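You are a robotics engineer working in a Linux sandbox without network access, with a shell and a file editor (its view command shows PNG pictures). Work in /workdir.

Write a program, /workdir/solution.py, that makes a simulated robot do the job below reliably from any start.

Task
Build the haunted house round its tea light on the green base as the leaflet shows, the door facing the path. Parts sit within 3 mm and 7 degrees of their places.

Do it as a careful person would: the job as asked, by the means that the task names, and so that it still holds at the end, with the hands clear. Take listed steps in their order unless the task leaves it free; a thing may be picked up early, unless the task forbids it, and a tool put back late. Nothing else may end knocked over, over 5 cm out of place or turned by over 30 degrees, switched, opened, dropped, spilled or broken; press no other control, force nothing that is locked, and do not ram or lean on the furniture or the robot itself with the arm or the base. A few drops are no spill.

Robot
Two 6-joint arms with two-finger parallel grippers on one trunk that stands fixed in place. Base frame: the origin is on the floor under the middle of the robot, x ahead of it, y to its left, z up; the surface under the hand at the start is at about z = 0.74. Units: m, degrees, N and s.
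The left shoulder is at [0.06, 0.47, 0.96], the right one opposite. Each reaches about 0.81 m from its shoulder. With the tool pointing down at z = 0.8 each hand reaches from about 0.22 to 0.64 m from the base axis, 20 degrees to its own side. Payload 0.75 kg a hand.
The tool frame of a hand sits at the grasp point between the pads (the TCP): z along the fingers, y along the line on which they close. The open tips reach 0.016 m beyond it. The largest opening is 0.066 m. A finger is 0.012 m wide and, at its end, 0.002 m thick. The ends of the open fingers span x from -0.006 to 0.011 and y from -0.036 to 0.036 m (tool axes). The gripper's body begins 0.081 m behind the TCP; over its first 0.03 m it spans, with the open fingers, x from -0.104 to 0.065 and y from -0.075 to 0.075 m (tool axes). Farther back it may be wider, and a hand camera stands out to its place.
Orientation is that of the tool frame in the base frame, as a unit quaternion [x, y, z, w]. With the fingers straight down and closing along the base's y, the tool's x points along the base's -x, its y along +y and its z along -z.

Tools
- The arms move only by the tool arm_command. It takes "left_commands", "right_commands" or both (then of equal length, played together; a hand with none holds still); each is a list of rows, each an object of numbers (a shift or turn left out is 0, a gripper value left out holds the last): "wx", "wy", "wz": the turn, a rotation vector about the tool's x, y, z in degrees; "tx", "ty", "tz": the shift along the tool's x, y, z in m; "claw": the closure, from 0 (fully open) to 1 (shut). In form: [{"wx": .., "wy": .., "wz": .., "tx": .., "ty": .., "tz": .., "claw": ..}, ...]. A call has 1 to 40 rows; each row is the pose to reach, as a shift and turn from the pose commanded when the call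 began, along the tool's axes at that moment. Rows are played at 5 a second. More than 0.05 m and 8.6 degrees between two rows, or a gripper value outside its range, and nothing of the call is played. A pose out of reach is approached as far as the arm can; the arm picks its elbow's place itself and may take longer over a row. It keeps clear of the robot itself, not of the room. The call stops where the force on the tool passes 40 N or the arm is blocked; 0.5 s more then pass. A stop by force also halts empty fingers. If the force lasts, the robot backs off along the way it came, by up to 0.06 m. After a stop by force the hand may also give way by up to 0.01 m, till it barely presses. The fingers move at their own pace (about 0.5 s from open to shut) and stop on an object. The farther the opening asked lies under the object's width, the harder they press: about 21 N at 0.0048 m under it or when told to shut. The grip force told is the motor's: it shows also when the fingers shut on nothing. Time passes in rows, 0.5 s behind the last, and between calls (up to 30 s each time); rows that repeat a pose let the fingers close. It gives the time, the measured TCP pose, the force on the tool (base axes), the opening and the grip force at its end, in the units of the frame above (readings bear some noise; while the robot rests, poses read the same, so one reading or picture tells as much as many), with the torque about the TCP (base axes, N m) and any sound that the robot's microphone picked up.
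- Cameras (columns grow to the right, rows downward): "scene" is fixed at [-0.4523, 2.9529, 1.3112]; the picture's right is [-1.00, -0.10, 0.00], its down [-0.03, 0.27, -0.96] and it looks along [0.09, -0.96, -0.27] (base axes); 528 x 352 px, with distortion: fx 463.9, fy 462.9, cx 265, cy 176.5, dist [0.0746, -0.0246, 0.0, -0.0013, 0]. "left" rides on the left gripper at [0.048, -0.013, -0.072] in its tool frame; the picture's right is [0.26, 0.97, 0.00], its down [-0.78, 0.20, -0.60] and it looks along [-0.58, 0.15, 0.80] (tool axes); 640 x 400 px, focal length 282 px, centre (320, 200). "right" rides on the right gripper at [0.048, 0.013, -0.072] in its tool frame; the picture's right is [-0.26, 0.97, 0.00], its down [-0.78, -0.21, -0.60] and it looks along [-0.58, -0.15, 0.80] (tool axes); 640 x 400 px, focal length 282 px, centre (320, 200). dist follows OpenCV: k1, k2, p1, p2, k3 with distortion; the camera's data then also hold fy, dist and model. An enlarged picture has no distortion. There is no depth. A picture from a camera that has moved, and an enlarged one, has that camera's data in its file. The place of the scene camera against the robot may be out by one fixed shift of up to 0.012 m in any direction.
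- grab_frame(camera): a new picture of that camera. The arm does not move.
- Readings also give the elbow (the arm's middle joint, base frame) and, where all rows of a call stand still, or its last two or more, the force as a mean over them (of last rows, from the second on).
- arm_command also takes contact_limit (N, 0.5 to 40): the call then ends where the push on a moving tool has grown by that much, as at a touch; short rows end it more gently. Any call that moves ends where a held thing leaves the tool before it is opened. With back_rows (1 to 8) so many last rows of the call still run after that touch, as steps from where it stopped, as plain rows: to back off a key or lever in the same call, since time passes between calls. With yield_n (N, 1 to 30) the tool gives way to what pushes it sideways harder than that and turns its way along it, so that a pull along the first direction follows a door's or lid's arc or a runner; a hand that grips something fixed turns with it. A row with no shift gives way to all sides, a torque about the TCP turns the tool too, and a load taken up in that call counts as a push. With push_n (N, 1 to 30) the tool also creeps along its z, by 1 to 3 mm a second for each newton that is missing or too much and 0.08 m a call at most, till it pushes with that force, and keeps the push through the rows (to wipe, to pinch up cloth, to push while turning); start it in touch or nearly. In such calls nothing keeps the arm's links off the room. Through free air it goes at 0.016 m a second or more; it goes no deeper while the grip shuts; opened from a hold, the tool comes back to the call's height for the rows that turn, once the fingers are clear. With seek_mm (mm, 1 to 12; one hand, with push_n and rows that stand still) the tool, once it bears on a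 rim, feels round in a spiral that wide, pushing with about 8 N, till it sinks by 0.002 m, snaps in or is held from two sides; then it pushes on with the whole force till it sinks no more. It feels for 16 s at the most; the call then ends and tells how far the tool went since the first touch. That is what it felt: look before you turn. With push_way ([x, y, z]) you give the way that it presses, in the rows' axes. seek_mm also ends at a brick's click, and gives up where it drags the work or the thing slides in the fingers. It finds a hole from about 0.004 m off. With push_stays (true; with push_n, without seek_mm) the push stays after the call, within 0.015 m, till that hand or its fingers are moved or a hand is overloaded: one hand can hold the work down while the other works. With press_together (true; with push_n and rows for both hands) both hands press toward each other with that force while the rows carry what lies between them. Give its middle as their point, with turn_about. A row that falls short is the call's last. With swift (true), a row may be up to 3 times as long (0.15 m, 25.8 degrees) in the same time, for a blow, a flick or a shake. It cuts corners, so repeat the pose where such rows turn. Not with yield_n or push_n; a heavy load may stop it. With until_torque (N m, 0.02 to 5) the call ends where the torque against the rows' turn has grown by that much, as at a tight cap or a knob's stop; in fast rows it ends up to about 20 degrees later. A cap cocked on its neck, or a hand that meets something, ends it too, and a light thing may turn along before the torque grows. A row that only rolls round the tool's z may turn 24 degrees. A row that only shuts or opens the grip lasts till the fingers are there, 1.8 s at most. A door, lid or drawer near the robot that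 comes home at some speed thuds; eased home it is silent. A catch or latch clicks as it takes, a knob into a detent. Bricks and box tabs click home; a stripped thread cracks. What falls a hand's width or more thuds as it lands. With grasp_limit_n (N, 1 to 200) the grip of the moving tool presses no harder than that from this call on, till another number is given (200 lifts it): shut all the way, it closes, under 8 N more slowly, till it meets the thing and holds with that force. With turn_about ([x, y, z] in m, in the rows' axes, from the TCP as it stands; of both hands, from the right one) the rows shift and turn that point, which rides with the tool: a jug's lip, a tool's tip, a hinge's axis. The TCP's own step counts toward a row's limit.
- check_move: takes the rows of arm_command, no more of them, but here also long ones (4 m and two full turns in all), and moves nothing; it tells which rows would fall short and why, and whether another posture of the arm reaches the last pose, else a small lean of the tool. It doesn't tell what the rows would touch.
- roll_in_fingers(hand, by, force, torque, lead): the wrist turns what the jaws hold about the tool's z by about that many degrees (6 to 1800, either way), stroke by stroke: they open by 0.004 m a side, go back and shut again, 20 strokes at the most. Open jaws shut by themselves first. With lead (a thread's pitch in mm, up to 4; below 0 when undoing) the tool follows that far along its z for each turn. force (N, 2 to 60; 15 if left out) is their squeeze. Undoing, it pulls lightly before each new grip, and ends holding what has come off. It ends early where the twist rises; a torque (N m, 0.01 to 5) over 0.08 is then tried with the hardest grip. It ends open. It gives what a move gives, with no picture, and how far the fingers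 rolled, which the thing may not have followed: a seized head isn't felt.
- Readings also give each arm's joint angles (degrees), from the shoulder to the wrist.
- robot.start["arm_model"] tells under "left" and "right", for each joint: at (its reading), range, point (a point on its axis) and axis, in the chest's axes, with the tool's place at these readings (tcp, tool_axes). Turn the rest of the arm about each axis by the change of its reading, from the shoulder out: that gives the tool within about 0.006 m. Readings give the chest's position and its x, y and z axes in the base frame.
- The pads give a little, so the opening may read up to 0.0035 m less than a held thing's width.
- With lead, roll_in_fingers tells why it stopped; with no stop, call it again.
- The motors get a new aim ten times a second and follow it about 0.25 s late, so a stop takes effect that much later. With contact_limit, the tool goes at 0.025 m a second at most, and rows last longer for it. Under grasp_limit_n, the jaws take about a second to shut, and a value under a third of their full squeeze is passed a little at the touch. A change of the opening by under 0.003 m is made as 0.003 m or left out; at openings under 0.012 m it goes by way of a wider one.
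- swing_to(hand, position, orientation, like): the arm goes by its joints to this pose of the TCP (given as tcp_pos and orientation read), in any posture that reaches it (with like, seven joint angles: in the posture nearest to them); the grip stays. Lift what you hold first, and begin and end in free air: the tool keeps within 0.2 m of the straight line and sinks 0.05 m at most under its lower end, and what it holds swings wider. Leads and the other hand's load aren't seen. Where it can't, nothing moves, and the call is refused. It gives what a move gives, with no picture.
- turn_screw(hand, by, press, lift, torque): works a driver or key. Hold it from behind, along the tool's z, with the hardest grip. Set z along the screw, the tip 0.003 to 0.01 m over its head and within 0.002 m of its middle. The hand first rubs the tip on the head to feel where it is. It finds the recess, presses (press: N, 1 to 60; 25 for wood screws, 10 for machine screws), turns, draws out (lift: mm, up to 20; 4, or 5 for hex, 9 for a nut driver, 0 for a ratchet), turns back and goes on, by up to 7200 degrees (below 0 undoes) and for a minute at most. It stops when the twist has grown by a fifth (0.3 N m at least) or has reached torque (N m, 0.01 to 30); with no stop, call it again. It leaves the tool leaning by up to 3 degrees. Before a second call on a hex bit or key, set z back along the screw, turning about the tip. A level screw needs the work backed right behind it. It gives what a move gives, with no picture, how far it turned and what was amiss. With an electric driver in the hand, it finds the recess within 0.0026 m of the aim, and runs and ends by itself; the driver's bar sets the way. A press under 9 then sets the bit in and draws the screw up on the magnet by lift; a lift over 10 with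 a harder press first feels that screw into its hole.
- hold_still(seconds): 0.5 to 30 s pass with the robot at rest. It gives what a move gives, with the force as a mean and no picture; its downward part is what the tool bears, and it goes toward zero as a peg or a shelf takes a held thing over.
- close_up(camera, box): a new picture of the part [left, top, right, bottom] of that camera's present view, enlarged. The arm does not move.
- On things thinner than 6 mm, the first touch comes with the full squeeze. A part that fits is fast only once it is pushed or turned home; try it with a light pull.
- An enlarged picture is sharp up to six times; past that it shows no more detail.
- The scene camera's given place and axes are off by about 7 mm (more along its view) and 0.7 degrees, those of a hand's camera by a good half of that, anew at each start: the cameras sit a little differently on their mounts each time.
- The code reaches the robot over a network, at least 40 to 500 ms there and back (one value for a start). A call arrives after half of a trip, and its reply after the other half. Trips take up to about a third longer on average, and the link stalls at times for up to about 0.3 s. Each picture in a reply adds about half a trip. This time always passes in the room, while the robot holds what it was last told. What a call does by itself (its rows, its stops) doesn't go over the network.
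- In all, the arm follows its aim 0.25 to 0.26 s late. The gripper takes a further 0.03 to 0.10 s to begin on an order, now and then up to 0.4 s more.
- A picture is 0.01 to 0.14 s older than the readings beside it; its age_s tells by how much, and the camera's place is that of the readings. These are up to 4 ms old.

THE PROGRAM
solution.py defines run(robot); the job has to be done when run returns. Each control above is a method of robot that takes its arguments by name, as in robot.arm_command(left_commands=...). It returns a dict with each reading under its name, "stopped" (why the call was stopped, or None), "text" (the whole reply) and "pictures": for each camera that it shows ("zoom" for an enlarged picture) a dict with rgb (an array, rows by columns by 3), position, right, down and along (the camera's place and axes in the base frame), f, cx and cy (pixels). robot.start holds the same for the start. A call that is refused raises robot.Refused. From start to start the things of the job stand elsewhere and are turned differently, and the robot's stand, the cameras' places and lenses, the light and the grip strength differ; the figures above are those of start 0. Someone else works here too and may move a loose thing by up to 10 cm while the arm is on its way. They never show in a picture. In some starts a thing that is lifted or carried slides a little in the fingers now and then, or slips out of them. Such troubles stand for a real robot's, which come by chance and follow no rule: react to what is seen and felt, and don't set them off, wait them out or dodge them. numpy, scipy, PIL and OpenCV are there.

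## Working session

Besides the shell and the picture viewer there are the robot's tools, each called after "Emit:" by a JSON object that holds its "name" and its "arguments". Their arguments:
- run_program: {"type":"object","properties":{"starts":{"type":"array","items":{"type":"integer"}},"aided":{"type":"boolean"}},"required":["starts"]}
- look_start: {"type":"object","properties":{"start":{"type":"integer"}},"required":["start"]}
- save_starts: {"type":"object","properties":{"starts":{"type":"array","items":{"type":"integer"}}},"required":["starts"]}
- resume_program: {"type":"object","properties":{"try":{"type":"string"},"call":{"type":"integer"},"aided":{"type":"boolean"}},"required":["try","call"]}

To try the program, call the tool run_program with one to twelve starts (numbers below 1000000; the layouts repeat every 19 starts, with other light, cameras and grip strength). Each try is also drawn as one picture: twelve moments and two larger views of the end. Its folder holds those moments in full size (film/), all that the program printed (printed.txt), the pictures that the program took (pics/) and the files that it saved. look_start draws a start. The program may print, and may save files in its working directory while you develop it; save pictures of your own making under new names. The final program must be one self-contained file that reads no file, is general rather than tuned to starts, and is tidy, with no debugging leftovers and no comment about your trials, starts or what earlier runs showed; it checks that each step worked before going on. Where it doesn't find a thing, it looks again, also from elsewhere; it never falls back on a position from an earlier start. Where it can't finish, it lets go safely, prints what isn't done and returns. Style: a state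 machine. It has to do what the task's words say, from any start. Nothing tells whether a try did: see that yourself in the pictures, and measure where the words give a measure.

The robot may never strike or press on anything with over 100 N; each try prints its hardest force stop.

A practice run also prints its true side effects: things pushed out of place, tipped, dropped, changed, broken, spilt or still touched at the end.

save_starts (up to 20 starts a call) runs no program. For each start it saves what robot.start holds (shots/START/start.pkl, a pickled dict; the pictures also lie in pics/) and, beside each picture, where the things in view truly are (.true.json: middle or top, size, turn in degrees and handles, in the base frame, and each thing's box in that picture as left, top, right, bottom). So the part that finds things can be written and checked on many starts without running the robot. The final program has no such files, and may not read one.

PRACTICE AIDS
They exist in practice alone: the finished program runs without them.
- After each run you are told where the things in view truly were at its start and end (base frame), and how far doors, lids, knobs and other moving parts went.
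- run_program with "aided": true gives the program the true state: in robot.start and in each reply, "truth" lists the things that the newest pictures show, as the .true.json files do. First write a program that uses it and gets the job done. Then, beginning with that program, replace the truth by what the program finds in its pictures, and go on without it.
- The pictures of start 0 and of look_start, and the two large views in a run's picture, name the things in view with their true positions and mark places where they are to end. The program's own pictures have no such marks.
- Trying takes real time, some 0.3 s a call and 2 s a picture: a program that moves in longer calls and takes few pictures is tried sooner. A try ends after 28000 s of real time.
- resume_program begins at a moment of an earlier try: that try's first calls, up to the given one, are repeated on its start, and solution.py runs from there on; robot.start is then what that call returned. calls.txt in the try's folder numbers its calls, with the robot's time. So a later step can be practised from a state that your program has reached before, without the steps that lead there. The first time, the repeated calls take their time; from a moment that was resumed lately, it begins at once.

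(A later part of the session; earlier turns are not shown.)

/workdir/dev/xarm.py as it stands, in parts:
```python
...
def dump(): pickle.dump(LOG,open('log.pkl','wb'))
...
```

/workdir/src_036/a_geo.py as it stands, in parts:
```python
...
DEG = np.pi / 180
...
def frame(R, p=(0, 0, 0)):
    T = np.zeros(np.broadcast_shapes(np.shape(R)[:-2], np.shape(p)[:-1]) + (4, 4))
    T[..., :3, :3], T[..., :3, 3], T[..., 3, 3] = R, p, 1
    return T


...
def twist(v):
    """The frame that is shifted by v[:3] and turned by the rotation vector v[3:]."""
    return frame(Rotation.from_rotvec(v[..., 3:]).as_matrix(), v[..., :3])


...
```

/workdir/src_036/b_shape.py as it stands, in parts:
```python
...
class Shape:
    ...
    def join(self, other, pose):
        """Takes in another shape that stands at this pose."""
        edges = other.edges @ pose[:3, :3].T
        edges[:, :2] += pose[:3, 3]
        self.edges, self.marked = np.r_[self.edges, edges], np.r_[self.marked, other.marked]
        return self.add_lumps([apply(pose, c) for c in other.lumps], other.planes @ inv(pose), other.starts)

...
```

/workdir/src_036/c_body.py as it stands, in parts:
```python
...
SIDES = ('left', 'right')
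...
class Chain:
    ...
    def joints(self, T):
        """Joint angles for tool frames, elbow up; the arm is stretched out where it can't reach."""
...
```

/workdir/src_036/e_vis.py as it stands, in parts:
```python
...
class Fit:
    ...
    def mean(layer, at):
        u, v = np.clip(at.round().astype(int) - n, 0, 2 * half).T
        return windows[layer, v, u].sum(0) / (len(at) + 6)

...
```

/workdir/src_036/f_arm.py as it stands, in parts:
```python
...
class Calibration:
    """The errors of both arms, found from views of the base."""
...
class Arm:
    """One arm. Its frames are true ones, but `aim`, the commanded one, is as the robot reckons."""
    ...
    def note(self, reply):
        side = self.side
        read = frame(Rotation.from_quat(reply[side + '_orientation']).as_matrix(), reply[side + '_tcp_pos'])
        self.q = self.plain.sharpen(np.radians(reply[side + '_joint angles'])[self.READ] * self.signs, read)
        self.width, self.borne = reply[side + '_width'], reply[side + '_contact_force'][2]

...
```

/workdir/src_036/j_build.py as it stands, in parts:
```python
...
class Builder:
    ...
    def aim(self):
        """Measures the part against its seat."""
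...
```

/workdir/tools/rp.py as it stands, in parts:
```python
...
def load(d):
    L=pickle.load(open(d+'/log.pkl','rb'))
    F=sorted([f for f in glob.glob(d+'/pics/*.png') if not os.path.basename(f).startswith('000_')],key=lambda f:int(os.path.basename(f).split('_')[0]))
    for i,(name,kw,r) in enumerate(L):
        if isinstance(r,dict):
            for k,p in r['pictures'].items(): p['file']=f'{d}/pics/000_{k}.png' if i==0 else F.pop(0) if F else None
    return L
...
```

```bash
cd /workdir/tools; export OMP_NUM_THREADS=1; cat > t48.py <<'E'
"""lag q - q_aim after each move, by direction"""
from rp import *
import glob
from f_arm import *
np.set_printoptions(precision=2,suppress=True,linewidth=200)
def lags(d):
    L=pickle.load(open(d+'/log.pkl','rb')); arms={}
    class R: start=L[0][2]
    for s in SIDES: arms[s]=Arm(R,s,Calibration())
    out=[]
    for i,(n,k,r) in enumerate(L):
        if not isinstance(r,dict) or n not in('arm_command','swing_to'): continue
        s=k.get('hand') or list(k)[0].split('_')[0]; a=arms[s]; q0=a.q; a.note(r)
        if n=='swing_to': a.aim=frame(Rotation.from_quat(k['orientation']).as_matrix(),k['position']); continue
        w=k[s+'_commands'][-1]; a.aim=a.aim@twist(np.array([w.get(x,0) for x in('tx','ty','tz','wx','wy','wz')])*np.r_[1,1,1,DEG,DEG,DEG])
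        if r['stopped'] or 'push_n' in k: continue
        out.append((i,s,len(k[s+'_commands']),(a.q-q0)/DEG,(a.q-a.plain.joints(a.aim))/DEG,a.q/DEG,a.borne))
    return out
if __name__=='__main__':
  if len(sys.argv)>2:
    for i,s,n,mv,lag,q,f in lags(sys.argv[1]):
        if int(sys.argv[2])<=i<=int(sys.argv[3]): print(i,s,n,'moved',mv,'lag',lag,'q',q.round(),f)
  else:
    for d in sorted(glob.glob(sys.argv[1])):
        O=lags(d); line=d[-12:]
        for s in SIDES:
            M=np.array([np.r_[o[3],o[4]] for o in O if o[1]==s and o[2]<=3 and abs(o[6])<4])
            line+=' '+s[0]+' '+' '.join('j%d %5.2f/%5.2f'%(j,np.median(M[M[:,j]>.15,6+j]),np.median(M[M[:,j]<-.15,6+j])) for j in (1,2,4))
        print(line)
E
python t48.py ../runs/036_start167 336 362; python t48.py '../runs/03[236]_*' 2>/dev/null
```

```text
336 left 1 moved [ 0.   -0.01 -0.27  0.11  0.41  0.  ] lag [-0.08  1.    1.01 -0.17 -0.16  0.01] q [-30.  23. 110.  -1.  48.  48.] 0.2
337 left 7 moved [ 0.12 -4.15 -1.65 -0.04  6.89  0.08] lag [ 0.02  3.13  0.79 -0.21  0.11  0.12] q [-30.  19. 108.  -1.  55.  48.] -2.5
338 left 18 moved [-28.19  19.45 -46.91  -0.15  26.69 -35.49] lag [ 0.29  1.09  0.96 -0.54 -0.1   0.45] q [-58.  38.  61.  -1.  82.  13.] -1.9
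341 left 9 moved [-0.04  0.86  1.58 -0.31 -2.21 -0.39] lag [ 0.16  1.02  0.1  -0.57  0.54  0.17] q [-59.  39.  63.  -1.  80.  12.] 0.5
342 left 2 moved [ 0.01  1.03 -0.26  0.01 -0.36  0.  ] lag [ 0.08  0.89  0.63 -0.55  0.55  0.08] q [-59.  40.  63.  -1.  79.  13.] 1.9
343 left 1 moved [ 0.11  0.04 -0.08 -0.01 -0.72  0.18] lag [-0.2   0.69 -0.04 -0.56  0.65 -0.14] q [-58.  40.  62.  -1.  78.  13.] 7.8
344 left 7 moved [ 0.11 -0.07 -3.63 -0.31  5.12  0.09] lag [-0.04  3.72  0.44 -0.47  0.19  0.  ] q [-58.  40.  59.  -2.  84.  13.] -3.7
345 left 5 moved [ 0.05 -0.09 -1.32 -0.37  1.88  0.09] lag [ 0.    2.7   0.66 -0.53  0.05  0.12] q [-58.  40.  57.  -2.  85.  13.] -2.4
346 left 5 moved [-0.02 -1.05  3.44  0.38 -3.6  -0.05] lag [ 0.41  3.63  0.1  -0.86  0.3   0.49] q [-58.  39.  61.  -2.  82.  13.] -0.3
347 right 21 moved [  85.96   22.21   -4.93 -118.22   27.06  112.11] lag [-0.23 -0.18  0.78  0.29 -0.58 -0.26] q [112.   5. 123. -69.  80.  13.] 0.1
350 left 11 moved [-0.1  -0.37  3.8   0.01 -4.91 -0.02] lag [ 0.22  1.42  0.27 -0.72  0.11  0.25] q [-58.  39.  65.  -1.  77.  13.] 1.5
351 left 1 moved [ 0.03  0.33 -0.05  0.01 -0.51  0.01] lag [ 0.16  0.37  0.93 -0.7   0.25  0.15] q [-58.  39.  65.  -1.  76.  13.] 4.7
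352 left 1 moved [ 0.19  0.03 -0.05 -0.02 -0.26  0.28] lag [-0.07  0.56  0.29 -0.71  0.41  0.  ] q [-58.  39.  65.  -2.  76.  13.] 7.0
353 left 7 moved [ 0.09 -0.41 -2.92 -0.37  4.68  0.12] lag [ 0.01  3.46  1.05 -0.54 -0.22  0.2 ] q [-58.  39.  62.  -2.  81.  13.] -2.8
354 left 5 moved [ 0.04 -0.04 -0.47 -0.31  1.19 -0.31] lag [ 0.05  2.78  1.45 -0.47 -0.62 -0.11] q [-58.  39.  61.  -2.  82.  13.] -1.6
355 left 5 moved [-0.27 -0.34  1.08  0.67 -1.98 -0.29] lag [ 0.3   3.77 -0.35 -0.75  0.68  0.07] q [-58.  38.  62.  -2.  80.  13.] -0.7
356 right 17 moved [-17.59   5.49 -41.68  36.91   3.82  52.37] lag [-0.01  0.16  0.84  0.25 -0.17 -0.5 ] q [ 94.  11.  81. -32.  84.  65.] -1.7
359 left 10 moved [-0.13 -0.15  3.51  0.   -4.07  0.51] lag [ 0.19  1.08  0.92 -0.74 -0.41 -0.  ] q [-58.  38.  66.  -2.  76.  13.] 0.6
360 left 2 moved [ 0.01  0.04  0.4  -0.1  -1.32  0.17] lag [ 0.1   0.38  0.46 -0.83 -0.13  0.04] q [-58.  38.  66.  -2.  75.  13.] 8.3
361 left 7 moved [ 0.02 -0.58 -2.8  -0.29  4.59 -0.06] lag [ 0.11  3.34  1.11 -0.46 -0.3   0.06] q [-58.  38.  63.  -2.  79.  13.] -2.9
362 left 5 moved [-0.01 -0.04 -0.83 -0.32  1.49  0.09] lag [ 0.09  2.8   1.08 -0.48 -0.31  0.19] q [-58.  38.  63.  -2.  81.  13.] -1.7
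032_start143 l j1  0.28/ 2.67 j2 -0.09/ 0.47 j4  0.02/ 0.17 r j1  0.44/ 2.80 j2 -0.12/ 0.53 j4  0.02/ 0.30
032_start144 l j1  0.21/ 2.15 j2 -0.01/ 0.60 j4 -0.09/ 0.17 r j1  0.46/ 2.07 j2 -0.11/ 0.65 j4 -0.07/ 0.20
032_start145 l j1  0.27/ 2.55 j2  0.06/ 0.86 j4 -0.23/ 0.13 r j1  0.31/ 2.06 j2 -0.05/ 0.60 j4 -0.09/ 0.21
032_start146 l j1  0.20/ 2.05 j2 -0.13/ 0.56 j4  0.14/ 0.17 r j1  0.35/  nan j2  0.04/ 0.79 j4 -0.28/ 0.27
032_start147 l j1  0.30/ 2.48 j2  0.02/ 0.76 j4 -0.10/ 0.20 r j1  0.30/ 2.46 j2 -0.09/ 0.67 j4 -0.20/ 0.29
032_start148 l j1  0.41/ 2.77 j2 -0.19/ 0.60 j4 -0.09/ 0.30 r j1  0.13/ 2.50 j2  0.33/ 1.16 j4 -0.27/ 0.00
032_start149 l j1  0.19/ 1.81 j2 -0.08/ 0.71 j4  0.00/ 0.15 r j1  0.30/ 2.02 j2 -0.17/ 0.36 j4  0.04/ 0.26
032_start150 l j1  0.12/ 2.06 j2  0.09/ 0.86 j4 -0.10/ 0.26 r j1  0.25/ 2.34 j2 -0.01/ 0.68 j4 -0.22/ 0.10
032_start151 l j1  0.20/ 2.74 j2  0.01/ 0.72 j4 -0.16/ 0.28 r j1  0.15/ 1.98 j2  0.04/ 0.93 j4 -0.11/ 0.25
032_start152 l j1  0.22/ 2.41 j2  0.07/ 0.64 j4 -0.11/ 0.25 r j1  0.23/ 1.92 j2  0.34/ 0.94 j4 -0.33/ 0.04
032_start153 l j1  0.27/ 1.97 j2 -0.19/ 0.62 j4 -0.02/ 0.17 r j1  0.38/ 2.15 j2  0.07/ 0.64 j4 -0.17/ 0.24
032_start154 l j1  0.09/ 2.24 j2  0.11/ 0.87 j4 -0.24/ 0.07 r j1  0.50/ 2.73 j2 -0.03/ 0.66 j4 -0.17/ 0.17
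033_start155 l j1  0.22/ 2.53 j2 -0.04/ 0.59 j4  0.03/ 0.17 r j1  0.40/ 2.57 j2  0.12/ 0.86 j4 -0.12/ 0.14
033_start156 l j1  0.25/ 2.45 j2  0.00/ 0.79 j4 -0.12/ 0.11 r j1  0.40/ 2.35 j2  0.04/ 0.66 j4 -0.08/ 0.36
033_start157 l j1  0.45/ 2.65 j2  0.01/ 0.61 j4  0.07/ 0.23 r j1  0.40/ 2.50 j2  0.06/ 0.69 j4 -0.13/ 0.13
033_start158 l j1  0.34/ 2.24 j2 -0.02/ 0.49 j4  0.02/ 0.23 r j1  0.30/ 2.63 j2  0.02/ 0.63 j4 -0.14/ 0.18
033_start159 l j1  0.17/ 2.28 j2  0.09/ 0.63 j4 -0.04/ 0.05 r j1  0.40/ 3.00 j2  0.03/ 0.69 j4 -0.13/ 0.33
033_start160 l j1  0.20/ 2.26 j2  0.07/ 0.83 j4 -0.10/ 0.14 r j1  0.29/ 2.64 j2 -0.14/ 0.78 j4 -0.39/ 0.21
033_start161 l j1  0.09/ 1.94 j2  0.30/ 0.92 j4 -0.21/ 0.01 r j1  0.37/ 2.10 j2  0.02/ 0.62 j4 -0.12/ 0.15
033_start162 l j1  0.20/ 1.88 j2  0.19/ 0.73 j4  0.12/ 0.15 r j1  0.29/ 2.77 j2  0.01/ 0.60 j4 -0.03/ 0.23
033_start163 l j1  0.30/ 2.59 j2 -0.01/ 0.64 j4 -0.02/ 0.17 r j1  0.26/ 2.28 j2  0.13/ 0.94 j4 -0.23/ 0.15
033_start164 l j1  0.40/ 2.40 j2 -0.11/ 0.57 j4 -0.04/ 0.19 r j1  0.19/ 2.41 j2  0.14/ 0.83 j4 -0.31/ 0.03
033_start165 l j1  0.24/ 2.07 j2 -0.11/ 0.60 j4 -0.08/ 0.13 r j1  0.40/ 1.72 j2 -0.04/ 0.73 j4 -0.18/ 0.40
033_start166 l j1  0.24/ 2.59 j2 -0.05/ 0.75 j4 -0.09/ 0.30 r j1  0.31/ 2.64 j2  0.03/ 0.78 j4 -0.20/ 0.17
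036_start167 l j1  0.70/ 2.71 j2  0.07/ 0.71 j4 -0.16/ 0.23 r j1  0.37/ 2.36 j2 -0.16/ 0.51 j4 -0.21/ 0.24
036_start168 l j1  0.14/ 2.15 j2  0.06/ 0.87 j4 -0.14/ 0.16 r j1  0.39/ 1.97 j2 -0.07/ 0.54 j4 -0.02/ 0.36
036_start169 l j1  0.21/ 1.93 j2  0.03/ 0.86 j4 -0.29/ 0.17 r j1  0.22/ 2.63 j2  0.12/ 0.66 j4 -0.11/ 0.19
036_start170 l j1  0.13/ 2.55 j2 -0.00/ 0.92 j4 -0.34/ 0.10 r j1  0.26/ 2.41 j2 -0.07/ 0.75 j4 -0.21/ 0.09
036_start171 l j1  0.30/ 2.18 j2  0.08/ 0.67 j4 -0.10/ 0.17 r j1  0.37/ 2.50 j2 -0.14/ 0.51 j4 -0.02/ 0.29
036_start172 l j1  0.31/ 1.96 j2 -0.08/ 0.71 j4 -0.16/ 0.26 r j1  0.36/ 2.75 j2 -0.10/ 0.64 j4 -0.08/ 0.29
036_start173 l j1  0.21/ 1.63 j2 -0.20/ 0.67 j4  0.03/ 0.28 r j1  0.35/ 2.20 j2 -0.03/ 0.71 j4 -0.12/ 0.16
036_start174 l j1  0.26/ 2.35 j2 -0.26/ 0.62 j4 -0.09/ 0.35 r j1  0.41/ 2.37 j2 -0.06/ 0.72 j4 -0.09/ 0.21
036_start175 l j1  0.38/ 2.23 j2 -0.21/ 0.63 j4 -0.07/ 0.24 r j1 -0.08/ 2.21 j2  0.55/ 0.91 j4 -0.34/-0.25
036_start176 l j1  0.49/ 2.65 j2 -0.39/ 0.51 j4  0.05/ 0.46 r j1  0.32/ 2.44 j2 -0.01/ 0.60 j4 -0.17/ 0.15
036_start177 l j1  0.30/ 2.30 j2 -0.00/ 0.59 j4  0.04/ 0.26 r j1  0.22/ 2.45 j2  0.10/ 0.74 j4 -0.06/ 0.16
036_start178 l j1  0.12/ 2.30 j2 -0.10/ 0.45 j4 -0.06/ 0.14 r j1  0.36/ 2.92 j2  0.05/ 0.68 j4 -0.09/ 0.23
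```

```bash
cd /workdir/tools; export OMP_NUM_THREADS=1; cat > t49.py <<'E'
from t48 import *
f='/tmp/lags.pkl'
if not os.path.exists(f): pickle.dump({d:lags(d) for d in sorted(glob.glob('../runs/03[236]_*')+glob.glob('../runs/029_*'))},open(f,'wb'))
D=pickle.load(open(f,'rb')); LAG=Arm.LAG/DEG
def ev(rule,gain,tie=0):
    E=[[[] for _ in range(6)] for _ in range(2)]
    for d,O in D.items():
        for s in SIDES:
            band=LAG.copy(); since=9
            for i,side,n,mv,lag,q,fz in O:
                if side!=s: continue
                since=0 if n>3 else since+1
                for j in range(6):
                    if 1<=since<=2 and abs(mv[j])>.15 and abs(fz)<3: k=int(mv[j]<0); E[k][j].append(lag[j]-band[k,j])
                    if rule(n,mv[j],fz,q):
                        k=int(mv[j]<0); e=gain*np.clip(lag[j]-band[k,j],-1,1); band[k,j]+=e; band[1-k,j]+=tie*e
    return ' '.join('j%d %.2f/%.2f(%.2f)'%(j,np.sqrt(np.mean(np.square(E[0][j]))),np.sqrt(np.mean(np.square(E[1][j]))),np.percentile(E[0][j],99.5)) for j in range(5))
print('const    ',ev(lambda *a:False,0))
for g in (.05,.1,.2):
  for tie in (0,1):
    print('slides',g,tie,ev(lambda n,m,f,q:n<=3 and abs(m)>.1 and abs(f)<3,g,tie))
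    print('travel',g,tie,ev(lambda n,m,f,q:n>3 and abs(m)>1,g,tie))
    print('all   ',g,tie,ev(lambda n,m,f,q:abs(m)>(.1 if n<=3 else 1) and abs(f)<3,g,tie))
E
python t49.py
```

```text
const     j0 0.20/0.13(0.90) j1 0.24/0.68(0.75) j2 0.31/0.38(1.26) j3 0.34/0.33(1.25) j4 0.32/0.24(0.83)
slides 0.05 0 j0 0.19/0.13(0.89) j1 0.21/0.67(0.73) j2 0.30/0.36(1.17) j3 0.34/0.32(1.20) j4 0.30/0.23(0.80)
travel 0.05 0 j0 0.20/0.13(0.89) j1 0.20/0.64(0.63) j2 0.30/0.36(1.17) j3 0.34/0.33(1.22) j4 0.30/0.22(0.79)
all    0.05 0 j0 0.19/0.13(0.87) j1 0.19/0.64(0.65) j2 0.29/0.35(1.09) j3 0.33/0.32(1.19) j4 0.29/0.22(0.79)
slides 0.05 1 j0 0.20/0.13(0.90) j1 0.21/0.66(0.73) j2 0.30/0.36(1.08) j3 0.34/0.33(1.25) j4 0.31/0.24(0.89)
travel 0.05 1 j0 0.19/0.13(0.84) j1 0.21/0.64(0.64) j2 0.30/0.36(1.13) j3 0.33/0.31(1.25) j4 0.31/0.23(0.79)
all    0.05 1 j0 0.19/0.13(0.84) j1 0.20/0.63(0.66) j2 0.29/0.35(1.06) j3 0.33/0.31(1.23) j4 0.31/0.23(0.83)
slides 0.1 0 j0 0.19/0.12(0.88) j1 0.21/0.67(0.69) j2 0.30/0.36(1.12) j3 0.34/0.32(1.22) j4 0.30/0.24(0.82)
travel 0.1 0 j0 0.20/0.13(0.85) j1 0.19/0.63(0.58) j2 0.29/0.36(1.11) j3 0.33/0.32(1.18) j4 0.30/0.22(0.78)
all    0.1 0 j0 0.19/0.13(0.83) j1 0.18/0.63(0.61) j2 0.29/0.35(1.04) j3 0.32/0.31(1.19) j4 0.29/0.22(0.80)
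slides 0.1 1 j0 0.19/0.13(0.89) j1 0.21/0.66(0.71) j2 0.30/0.36(1.06) j3 0.34/0.33(1.30) j4 0.32/0.24(0.91)
travel 0.1 1 j0 0.19/0.13(0.81) j1 0.22/0.62(0.69) j2 0.30/0.35(1.07) j3 0.32/0.31(1.18) j4 0.31/0.22(0.79)
all    0.1 1 j0 0.19/0.13(0.81) j1 0.20/0.61(0.69) j2 0.29/0.35(1.03) j3 0.32/0.31(1.15) j4 0.31/0.22(0.85)
slides 0.2 0 j0 0.19/0.12(0.85) j1 0.20/0.67(0.69) j2 0.30/0.36(0.98) j3 0.34/0.33(1.25) j4 0.30/0.24(0.83)
travel 0.2 0 j0 0.20/0.14(0.82) j1 0.19/0.61(0.57) j2 0.29/0.37(1.10) j3 0.32/0.31(0.99) j4 0.30/0.21(0.77)
all    0.2 0 j0 0.19/0.13(0.81) j1 0.17/0.62(0.54) j2 0.29/0.35(1.02) j3 0.30/0.30(0.93) j4 0.29/0.21(0.77)
slides 0.2 1 j0 0.19/0.14(0.88) j1 0.21/0.66(0.72) j2 0.31/0.36(1.03) j3 0.34/0.33(1.31) j4 0.32/0.25(0.91)
travel 0.2 1 j0 0.19/0.14(0.76) j1 0.22/0.58(0.71) j2 0.30/0.35(1.06) j3 0.31/0.30(1.02) j4 0.30/0.21(0.80)
all    0.2 1 j0 0.19/0.14(0.76) j1 0.20/0.57(0.66) j2 0.29/0.34(1.02) j3 0.30/0.29(1.02) j4 0.31/0.21(0.84)
```

```bash
cd /workdir; for n in 167 175 177; do echo "--- $n"; awk '/DROPPED (gravestone|tree)/{f=1} f' runs/036_start$n/trace.txt | grep -v "   fit \|match\|homed\|gauge\|== \(grasp\|aim\|insert\|release\|check\|recover\|take\)" | cut -c1-190 | tail -42; done
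```

```text
--- 167
 880       tumble [202.4 1.5 738.9] l101 s0.35 n304 w-3.5 t0.18
 880    confirm tree False 
 883    cand tree [225 -13 748] l75 s0.36 w-1.9 t0.51 | [176 538 803] l154 s0.69 w1.0 t0.96 | [203 -62 748] l77 s0.31 w-2.8 t0.78
 886       tumble [236.5 -64.6 744.8] l90 s0.80 n399 w4.9 t0.08
 886    confirm tree False 
 890       tumble [176.4 572.2 781.0] l95 s0.00 n0 w-0.0 t0.00
 890    confirm tree False 
 894    cand tree [156 169 748] l77 s0.58 w0.3 t0.85 | [202 215 744] l90 s0.41 w-1.1 t0.55 | [355 468 803] l154 s0.57 w0.2 t0.87
 897       tumble [156.8 114.9 688.0] l116 s0.41 n230 w-2.1 t0.63
 897    confirm tree False 
 900       tumble [200.0 245.1 735.3] l30 s0.29 n369 w-5.1 t0.68
 900    confirm tree False 
 903    cand tree [288 -6 744] l90 s0.72 w1.5 t0.58 | [199 238 803] l154 s0.47 w-1.3 t0.50 | [368 455 744] l90 s0.43 w-1.4 t0.22
 905    confirm tree False 
 908       tumble [202.1 199.0 732.2] l43 s0.50 n274 w-0.8 t0.48
 908    confirm tree False 
 910    cand tree [253 466 803] l154 s0.63 w0.6 t0.82 | [212 -126 748] l77 s0.44 w-1.2 t0.56 | [211 -187 748] l77 s0.46 w-0.9 t0.87
 912    confirm tree False 
 916       tumble [180.3 -85.0 657.3] l79 s0.43 n163 w-1.5 t0.51
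 916    confirm tree False 
 918    cand tree [667 175 748] l75 s0.57 w0.1 t0.12 | [686 200 748] l77 s0.54 w-0.1 t0.51 | [704 202 748] l75 s0.45 w-1.1 t0.45
 922       tumble [692.4 187.6 797.2] l144 s0.62 n186 w0.9 t0.00
 922    confirm tree False 
 924    cand tree [726 -217 748] l75 s0.47 w-1.0 t0.14
 926    cand tree [727 -210 744] l90 s0.65 w1.1 t0.09 | [728 -168 803] l154 s0.61 w0.3 t0.00 | [683 -234 744] l90 s0.43 w-1.2 t0.23
 928    cand tree [510 483 803] l154 s0.43 w-1.4 t0.48 | [464 495 803] l154 s0.41 w-1.6 t0.93 | [391 461 748] l77 s0.37 w-2.1 t0.81
 929    confirm tree False 
 932       tumble [468.2 465.8 819.2] l108 s0.31 n367 w-4.6 t0.80
 932    confirm tree False 
 936    cand tree [369 403 744] l90 s0.72 w1.2 t0.10 | [359 426 744] l90 s0.63 w0.6 t0.00 | [589 434 744] l90 s0.60 w0.3 t0.00
 940    cand tree [293 469 803] l154 s0.53 w-0.2 t0.98 | [416 454 748] l77 s0.37 w-2.5 t0.97 | [218 459 748] l75 s0.39 w-2.7 t0.87
 942       tumble [283.8 437.5 860.4] l148 s0.39 n208 w-2.4 t0.79
 942    confirm tree False 
 944    cand tree [472 478 748] l77 s0.70 w0.8 t0.53 | [556 469 744] l90 s0.50 w-0.3 t0.62
 947       tumble [667.8 593.7 419.3] l95 s0.61 n218 w0.9 t0.00
 947    confirm tree False 
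 950       tumble [460.1 462.0 737.0] l93 s0.45 n393 w-2.0 t0.31
 950    confirm tree False 
 950    cand tree 
 952 == give_up t=1954 cpu=579
 952 == park t=1954 cpu=579
 954 == report t=1962 cpu=579
--- 175
 840 == carry t=1665 cpu=318 width 6.9
 842 DROPPED gravestone row 7/14 at [375.6 -1.2 841.3]
 844 SETBACK dropped
 849 == choose t=1679 cpu=318
 849 == search t=1679 cpu=318
 849    try_seats gravestone False
 851    cand gravestone [391 -12 740] l0 s0.66 w1.0 t0.97 | [342 -94 740] l0 s0.55 w0.0 t0.97 | [448 65 753] l90 s0.49 w-0.5 t0.47
 853    confirm gravestone False 
 857       tumble [348.1 -75.8 736.4] l90 s0.75 n108 w2.1 t0.99
 857    confirm gravestone False 
 860    cand gravestone [238 -97 753] l90 s0.70 w1.0 t0.67 | [411 -37 752] l90 s0.56 w0.1 t0.50 | [394 0 740] l0 s0.47 w-1.0 t0.55
 864       tumble [262.3 -103.0 702.6] l88 s0.56 n191 w0.2 t0.99
 864    confirm gravestone False 
 865    confirm gravestone False 
 869    cand gravestone [155 30 753] l90 s0.87 w2.2 t0.16 | [233 160 753] l90 s0.64 w0.7 t0.79 | [175 194 753] l90 s0.62 w0.7 t0.40
 871    confirm gravestone False 
 875    cand gravestone [316 296 753] l90 s0.56 w0.1 t0.33 | [259 -232 753] l90 s0.51 w-0.4 t0.60 | [293 356 744] l90 s0.57 w0.1 t0.83
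 877    confirm gravestone False 
 879    confirm gravestone False 
 883    cand gravestone [279 85 758] l90 s0.44 w-0.8 t0.70 | [283 155 744] l90 s0.37 w-1.2 t0.94 | [297 85 758] l90 s0.33 w-2.2 t0.82
 885    confirm gravestone False 
 889       tumble [307.2 124.9 750.1] l110 s0.58 n67 w0.2 t0.00
 889    confirm gravestone False 
 891    cand gravestone [305 9 753] l90 s0.59 w0.4 t0.41 | [248 342 753] l90 s0.71 w1.0 t0.00 | [649 294 753] l90 s0.52 w-0.3 t0.11
 893    confirm gravestone False 
 897    cand gravestone [568 91 753] l90 s0.50 w-0.3 t0.41 | [544 87 753] l90 s0.41 w-1.1 t0.68 | [503 -376 744] l90 s0.64 w0.5 t0.75
 899    confirm gravestone False 
 900    confirm gravestone False 
 904    cand gravestone [461 69 767] l90 s0.72 w0.9 t0.61 | [460 82 753] l90 s0.52 w-0.1 t0.93 | [495 -353 753] l90 s0.59 w0.5 t0.66
 906    confirm gravestone False 
 910       tumble [460.0 106.7 730.6] l78 s0.49 n147 w-0.7 t0.65
 910    confirm gravestone False 
 912    cand gravestone [709 307 753] l90 s0.47 w-0.6 t0.39 | [729 347 740] l0 s0.48 w-0.8 t0.44 | [709 338 740] l0 s0.44 w-1.2 t0.48
 916       tumble [678.0 307.7 737.4] l31 s0.75 n87 w1.8 t0.91
 916    confirm gravestone True [682.1 305.4 739.6] -38 l22
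 916 == choose t=1864 cpu=410
 916 == inspect t=1864 cpu=410
 920 == choose t=1880 cpu=412
 920 == choose t=1880 cpu=413
 920 == give_up t=1880 cpu=415
 920 == park t=1880 cpu=415
 922 == report t=1895 cpu=415
--- 177
 622    cand gravestone [181 -239 744] l90 s0.61 w0.6 t0.69 | [470 -462 753] l90 s0.70 w1.1 t0.62
 624    confirm gravestone False 
 628       tumble [446.2 -482.6 721.4] l53 s0.43 n213 w-1.7 t0.20
 628    confirm gravestone False 
 632    cand gravestone [430 -76 753] l90 s0.47 w-0.8 t0.37 | [602 -119 753] l90 s0.56 w0.1 t0.48 | [224 -87 753] l90 s0.47 w-1.0 t0.61
 635       tumble [396.9 -73.7 747.2] l98 s0.49 n130 w-0.7 t0.56
 635    confirm gravestone False 
 638    confirm gravestone False 
 642    cand gravestone [255 -203 740] l0 s0.44 w-1.5 t0.71 | [282 -297 753] l90 s0.42 w-2.0 t0.35 | [214 -152 753] l90 s0.35 w-3.0 t0.70
 646       tumble [286.4 -223.8 769.2] l33 s0.51 n275 w-0.6 t0.61
 646    confirm gravestone False 
 647    confirm gravestone False 
 647    cand gravestone 
 651    cand gravestone [480 -49 740] l1 s0.56 w0.1 t0.21 | [310 75 753] l90 s0.63 w0.8 t0.31 | [171 168 753] l90 s0.74 w1.6 t0.50
 654       tumble [333.3 72.3 732.1] l88 s0.73 n84 w1.6 t0.90
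 654    confirm gravestone False 
 656    cand gravestone [502 -449 744] l90 s0.53 w-0.2 t0.64
 659       tumble [468.4 -462.5 737.8] l167 s0.47 n219 w-1.2 t0.47
 659    confirm gravestone False 
 663    cand gravestone [662 136 740] l0 s0.88 w2.0 t0.00 | [519 259 753] l90 s0.63 w0.7 t0.69 | [610 8 753] l90 s0.44 w-1.3 t0.13
 667       tumble [494.2 247.9 702.2] l21 s0.82 n41 w1.7 t0.78
 667    confirm gravestone False 
 670    cand gravestone [408 86 744] l90 s0.52 w-0.4 t0.80 | [392 86 744] l90 s0.40 w-2.1 t0.76 | [196 212 744] l90 s0.45 w-0.9 t0.97
 673       tumble [421.8 83.4 716.5] l57 s0.45 n213 w-1.5 t0.60
 673    confirm gravestone False 
 675    cand gravestone [617 258 744] l90 s0.54 w-0.1 t0.94 | [563 296 744] l90 s0.41 w-1.2 t0.95
 677    confirm gravestone False 
 678    confirm gravestone False 
 678    cand gravestone 
 680    cand gravestone [445 80 744] l90 s0.46 w-0.7 t0.73 | [469 475 743] l90 s0.60 w0.6 t0.78 | [648 476 753] l90 s0.54 w-0.1 t0.54
 684       tumble [449.4 62.5 717.8] l45 s0.38 n113 w-1.8 t0.21
 684    confirm gravestone False 
 688       tumble [505.4 462.1 737.8] l30 s0.37 n164 w-2.3 t0.99
 688    confirm gravestone False 
 692    cand gravestone [609 -270 753] l90 s0.60 w0.7 t0.33 | [608 -186 740] l0 s0.48 w-1.0 t0.58 | [778 -506 744] l90 s0.40 w-1.2 t0.54
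 695       tumble [618.2 -266.9 729.6] l49 s0.81 n99 w2.5 t0.09
 695    confirm gravestone False 
 696    confirm gravestone False 
 696    cand gravestone 
 698 == give_up t=1562 cpu=380
 698 == park t=1562 cpu=380
 700 == report t=1571 cpu=380
```

```bash
cd /workdir/tools; export OMP_NUM_THREADS=1; cat pic.py; awk '/DROPPED tree/{f=1} f' ../runs/036_start167/trace.txt | grep -v "   fit \|homed\|gauge" | head -50 | cut -c1-150; sed -n '/DROPPED gravestone/,$p' ../runs/036_start177/trace.txt | head -40 | cut -c1-150;  sed -n '/DROPPED gravestone/,$p' ../runs/036_start175/trace.txt | head -45 | cut -c1-150; grep -n "def find" -B45 -A45 ../src/e_vis.py | sed -n 1,5p
```

```text
"""pic.py run start:call,call ... -> pics/a.png"""
from rp import *
ims=[]
for a in sys.argv[2:]:
    n,calls=a.split(':'); L=load(f'../runs/{int(sys.argv[1]):03d}_start{n}')
    for c in map(int,calls.split(',')):
        while not L[c][2]['pictures'] or L[c][0] not in ('grab_frame','close_up'): c-=1
        p=list(withrgb(L[c][2])['pictures'].values())[0]; im=np.ascontiguousarray(p['rgb'][::-1,::-1]); cv2.putText(im,f'{n} {c}',(4,16),0,0.55,(0,255,0),2); ims.append(im)
sheet(ims,3,sc=0.8)
 858 DROPPED tree row 15/26 at [291.7 62.7 877.5]
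 860 SETBACK dropped
 860 == recover t=1624 cpu=381
 865 == choose t=1631 cpu=381
 865 == search t=1631 cpu=381
 865    try_seats tree False
 867    cand tree [171 106 748] l77 s0.32 w-2.1 t0.56 | [206 -259 748] l77 s0.47 w-0.8 t0.62 | [622 494 803] l154 s0.54 w-0.1 t0.71
 869       match l0 s0.12 n207 w-6.1 t0.79
 869       match l77 s0.20 n195 w-4.9 t0.42
 869       match l75 s0.18 n184 w-5.1 t0.85
 869       match l154 s0.17 n159 w-4.8 t0.68
 869       match l90 s0.15 n185 w-5.5 t0.68
 869       match l90 s0.15 n173 w-5.2 t0.75
 871       tumble [236.6 -271.4 814.6] l71 s0.44 n332 w-2.0 t0.58
 871    confirm tree False 
 875    cand tree [237 -64 744] l90 s0.84 w3.2 t0.78 | [195 12 744] l90 s0.50 w-0.6 t0.53 | [195 30 748] l77 s0.47 w-0.9 t0.41
 877       match l0 s0.35 n160 w-2.6 t0.06
 877       match l77 s0.29 n224 w-3.9 t0.04
 877       match l75 s0.25 n138 w-3.5 t0.05
 877       match l154 s0.29 n135 w-3.0 t0.03
 877       match l90 s0.38 n230 w-2.6 t0.16
 877       match l90 s0.86 n240 w4.8 t0.10
 877    confirm tree False 
 878       match l0 s0.19 n278 w-6.0 t0.37
 878       match l77 s0.31 n190 w-3.3 t0.66
 878       match l75 s0.32 n172 w-3.0 t0.68
 878       match l154 s0.20 n196 w-5.0 t0.54
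 878       match l90 s0.29 n198 w-3.7 t0.70
 878       match l90 s0.31 n213 w-3.5 t0.68
 880       tumble [202.4 1.5 738.9] l101 s0.35 n304 w-3.5 t0.18
 880    confirm tree False 
 883    cand tree [225 -13 748] l75 s0.36 w-1.9 t0.51 | [176 538 803] l154 s0.69 w1.0 t0.96 | [203 -62 748] l77 s0.31 w-2.8 t0.78
 884       match l0 s0.14 n272 w-6.8 t0.44
 884       match l77 s0.19 n211 w-5.3 t0.75
 884       match l75 s0.16 n222 w-5.8 t0.79
 884       match l154 s0.17 n256 w-6.0 t0.26
 884       match l90 s0.22 n219 w-4.9 t0.06
 884       match l90 s0.22 n210 w-4.8 t0.04
 886       tumble [236.5 -64.6 744.8] l90 s0.80 n399 w4.9 t0.08
 886    confirm tree False 
 888       match l1 s0.21 n243 w-5.4 t0.77
 888       match l77 s0.27 n201 w-4.0 t0.97
 888       match l75 s0.29 n173 w-3.4 t0.91
 888       match l154 s0.26 n154 w-3.6 t0.78
 888       match l90 s0.43 n214 w-1.7 t0.71
 888       match l90 s0.43 n218 w-1.8 t0.71
 890       tumble [176.4 572.2 781.0] l95 s0.00 n0 w-0.0 t0.00
 890    confirm tree False 
 894    cand tree [156 169 748] l77 s0.58 w0.3 t0.85 | [202 215 744] l90 s0.41 w-1.1 t0.55 | [355 468 803] l154 s0.57 w0.2 t0.87
 895       match l0 s0.35 n167 w-2.6 t0.68
 600 DROPPED gravestone row 10/34 at [369.3 -121.3 831.7]
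 602 SETBACK dropped
 602 == recover t=1220 cpu=203
 607 == choose t=1227 cpu=203
 607 == search t=1227 cpu=203
 607    try_seats gravestone False
 609    cand gravestone [475 -456 753] l90 s0.89 w2.5 t0.72 | [433 -74 740] l0 s0.45 w-1.3 t0.56 | [457 -119 744] l90 s0.41 w-1.9 t0.95
 611       match l0 s0.51 n130 w-0.4 t0.63
 611       match l90 s0.47 n138 w-0.9 t0.45
 611       match l90 s0.45 n135 w-1.2 t0.63
 611       match l90 s0.47 n154 w-1.0 t0.50
 611       match l90 s0.44 n151 w-1.4 t0.54
 613       tumble [449.8 -478.5 717.9] l41 s0.59 n189 w0.5 t0.65
 613    confirm gravestone False 
 615       match l0 s0.38 n116 w-1.9 t0.35
 615       match l90 s0.45 n71 w-0.8 t0.00
 615       match l90 s0.45 n70 w-0.9 t0.00
 615       match l90 s0.49 n31 w-0.4 t0.42
 615       match l90 s0.49 n47 w-0.4 t0.53
 617       tumble [436.6 -57.1 735.8] l76 s0.71 n52 w1.2 t0.14
 617    confirm gravestone False 
 622    cand gravestone [181 -239 744] l90 s0.61 w0.6 t0.69 | [470 -462 753] l90 s0.70 w1.1 t0.62
 624       match l1 s0.39 n122 w-1.8 t0.06
 624       match l90 s0.37 n139 w-2.1 t0.10
 624       match l90 s0.38 n139 w-2.0 t0.12
 624       match l90 s0.33 n163 w-2.8 t0.02
 624       match l90 s0.34 n163 w-2.7 t0.02
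 624    confirm gravestone False 
 626       match l0 s0.49 n117 w-0.7 t0.37
 626       match l90 s0.43 n126 w-1.3 t0.40
 626       match l90 s0.46 n128 w-1.0 t0.18
 626       match l90 s0.48 n149 w-0.8 t0.47
 626       match l90 s0.46 n149 w-1.0 t0.47
 628       tumble [446.2 -482.6 721.4] l53 s0.43 n213 w-1.7 t0.20
 628    confirm gravestone False 
 632    cand gravestone [430 -76 753] l90 s0.47 w-0.8 t0.37 | [602 -119 753] l90 s0.56 w0.1 t0.48 | [224 -87 753] l90 s0.47 w-1.0 t0.61
 633       match l0 s0.42 n93 w-1.2 t0.60
 633       match l90 s0.41 n107 w-1.5 t0.48
 633       match l90 s0.45 n106 w-1.1 t0.33
 633       match l90 s0.33 n17 w-0.9 t0.00
 842 DROPPED gravestone row 7/14 at [375.6 -1.2 841.3]
 844 SETBACK dropped
 844 == recover t=1672 cpu=318
 849 == choose t=1679 cpu=318
 849 == search t=1679 cpu=318
 849    try_seats gravestone False
 851    cand gravestone [391 -12 740] l0 s0.66 w1.0 t0.97 | [342 -94 740] l0 s0.55 w0.0 t0.97 | [448 65 753] l90 s0.49 w-0.5 t0.47
 853       match l0 s0.46 n121 w-0.9 t0.53
 853       match l90 s0.42 n121 w-1.5 t0.51
 853       match l90 s0.41 n122 w-1.5 t0.50
 853       match l90 s0.83 n128 w3.1 t0.38
 853       match l90 s0.83 n127 w3.2 t0.37
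 853    confirm gravestone False 
 855       match l0 s0.46 n112 w-1.0 t0.81
 855       match l90 s0.49 n121 w-0.7 t0.94
 855       match l90 s0.46 n123 w-1.0 t0.94
 855       match l90 s0.72 n43 w1.1 t0.98
 855       match l90 s0.71 n44 w1.1 t0.98
 857       tumble [348.1 -75.8 736.4] l90 s0.75 n108 w2.1 t0.99
 857    confirm gravestone False 
 860    cand gravestone [238 -97 753] l90 s0.70 w1.0 t0.67 | [411 -37 752] l90 s0.56 w0.1 t0.50 | [394 0 740] l0 s0.47 w-1.0 t0.55
 862       match l0 s0.40 n119 w-1.7 t0.58
 862       match l90 s0.41 n119 w-1.5 t0.49
 862       match l90 s0.41 n119 w-1.6 t0.48
 862       match l90 s0.32 n144 w-2.8 t0.30
 862       match l90 s0.32 n144 w-2.7 t0.30
 864       tumble [262.3 -103.0 702.6] l88 s0.56 n191 w0.2 t0.99
 864    confirm gravestone False 
 865       match l0 s0.60 n48 w0.3 t0.41
 865       match l90 s0.36 n110 w-2.0 t0.19
 865       match l90 s0.35 n110 w-2.1 t0.19
 865       match l90 s0.78 n133 w2.7 t0.25
 865       match l90 s0.82 n133 w3.1 t0.24
 865    confirm gravestone False 
 869    cand gravestone [155 30 753] l90 s0.87 w2.2 t0.16 | [233 160 753] l90 s0.64 w0.7 t0.79 | [175 194 753] l90 s0.62 w0.7 t0.40
 871       match l0 s0.56 n74 w0.1 t0.00
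 871       match l90 s0.44 n59 w-0.8 t0.00
 871       match l90 s0.46 n59 w-0.7 t0.00
 871       match l90 s0.24 n163 w-4.0 t0.03
 871       match l90 s0.25 n162 w-3.8 t0.03
 871    confirm gravestone False 
 875    cand gravestone [316 296 753] l90 s0.56 w0.1 t0.33 | [259 -232 753] l90 s0.51 w-0.4 t0.60 | [293 356 744] l90 s0.57 w0.1 t0.83
 877       match l0 s0.20 n70 w-2.9 t0.01
 877       match l90 s0.28 n121 w-3.0 t0.04
 877       match l90 s0.28 n132 w-3.1 t0.03
291-    if min(fit.share for fit in fit_edges(fits, doubt)) > 0.88:
292-        return fits
293-    guides = [[fit_alone(fit, picture, doubt) for picture in fit.pictures] for fit in fresh]
294-    return max(fits, fit_edges(fresh, 0, guides), key=lambda fits: sum(fit.worth for fit in fits))
295-
```

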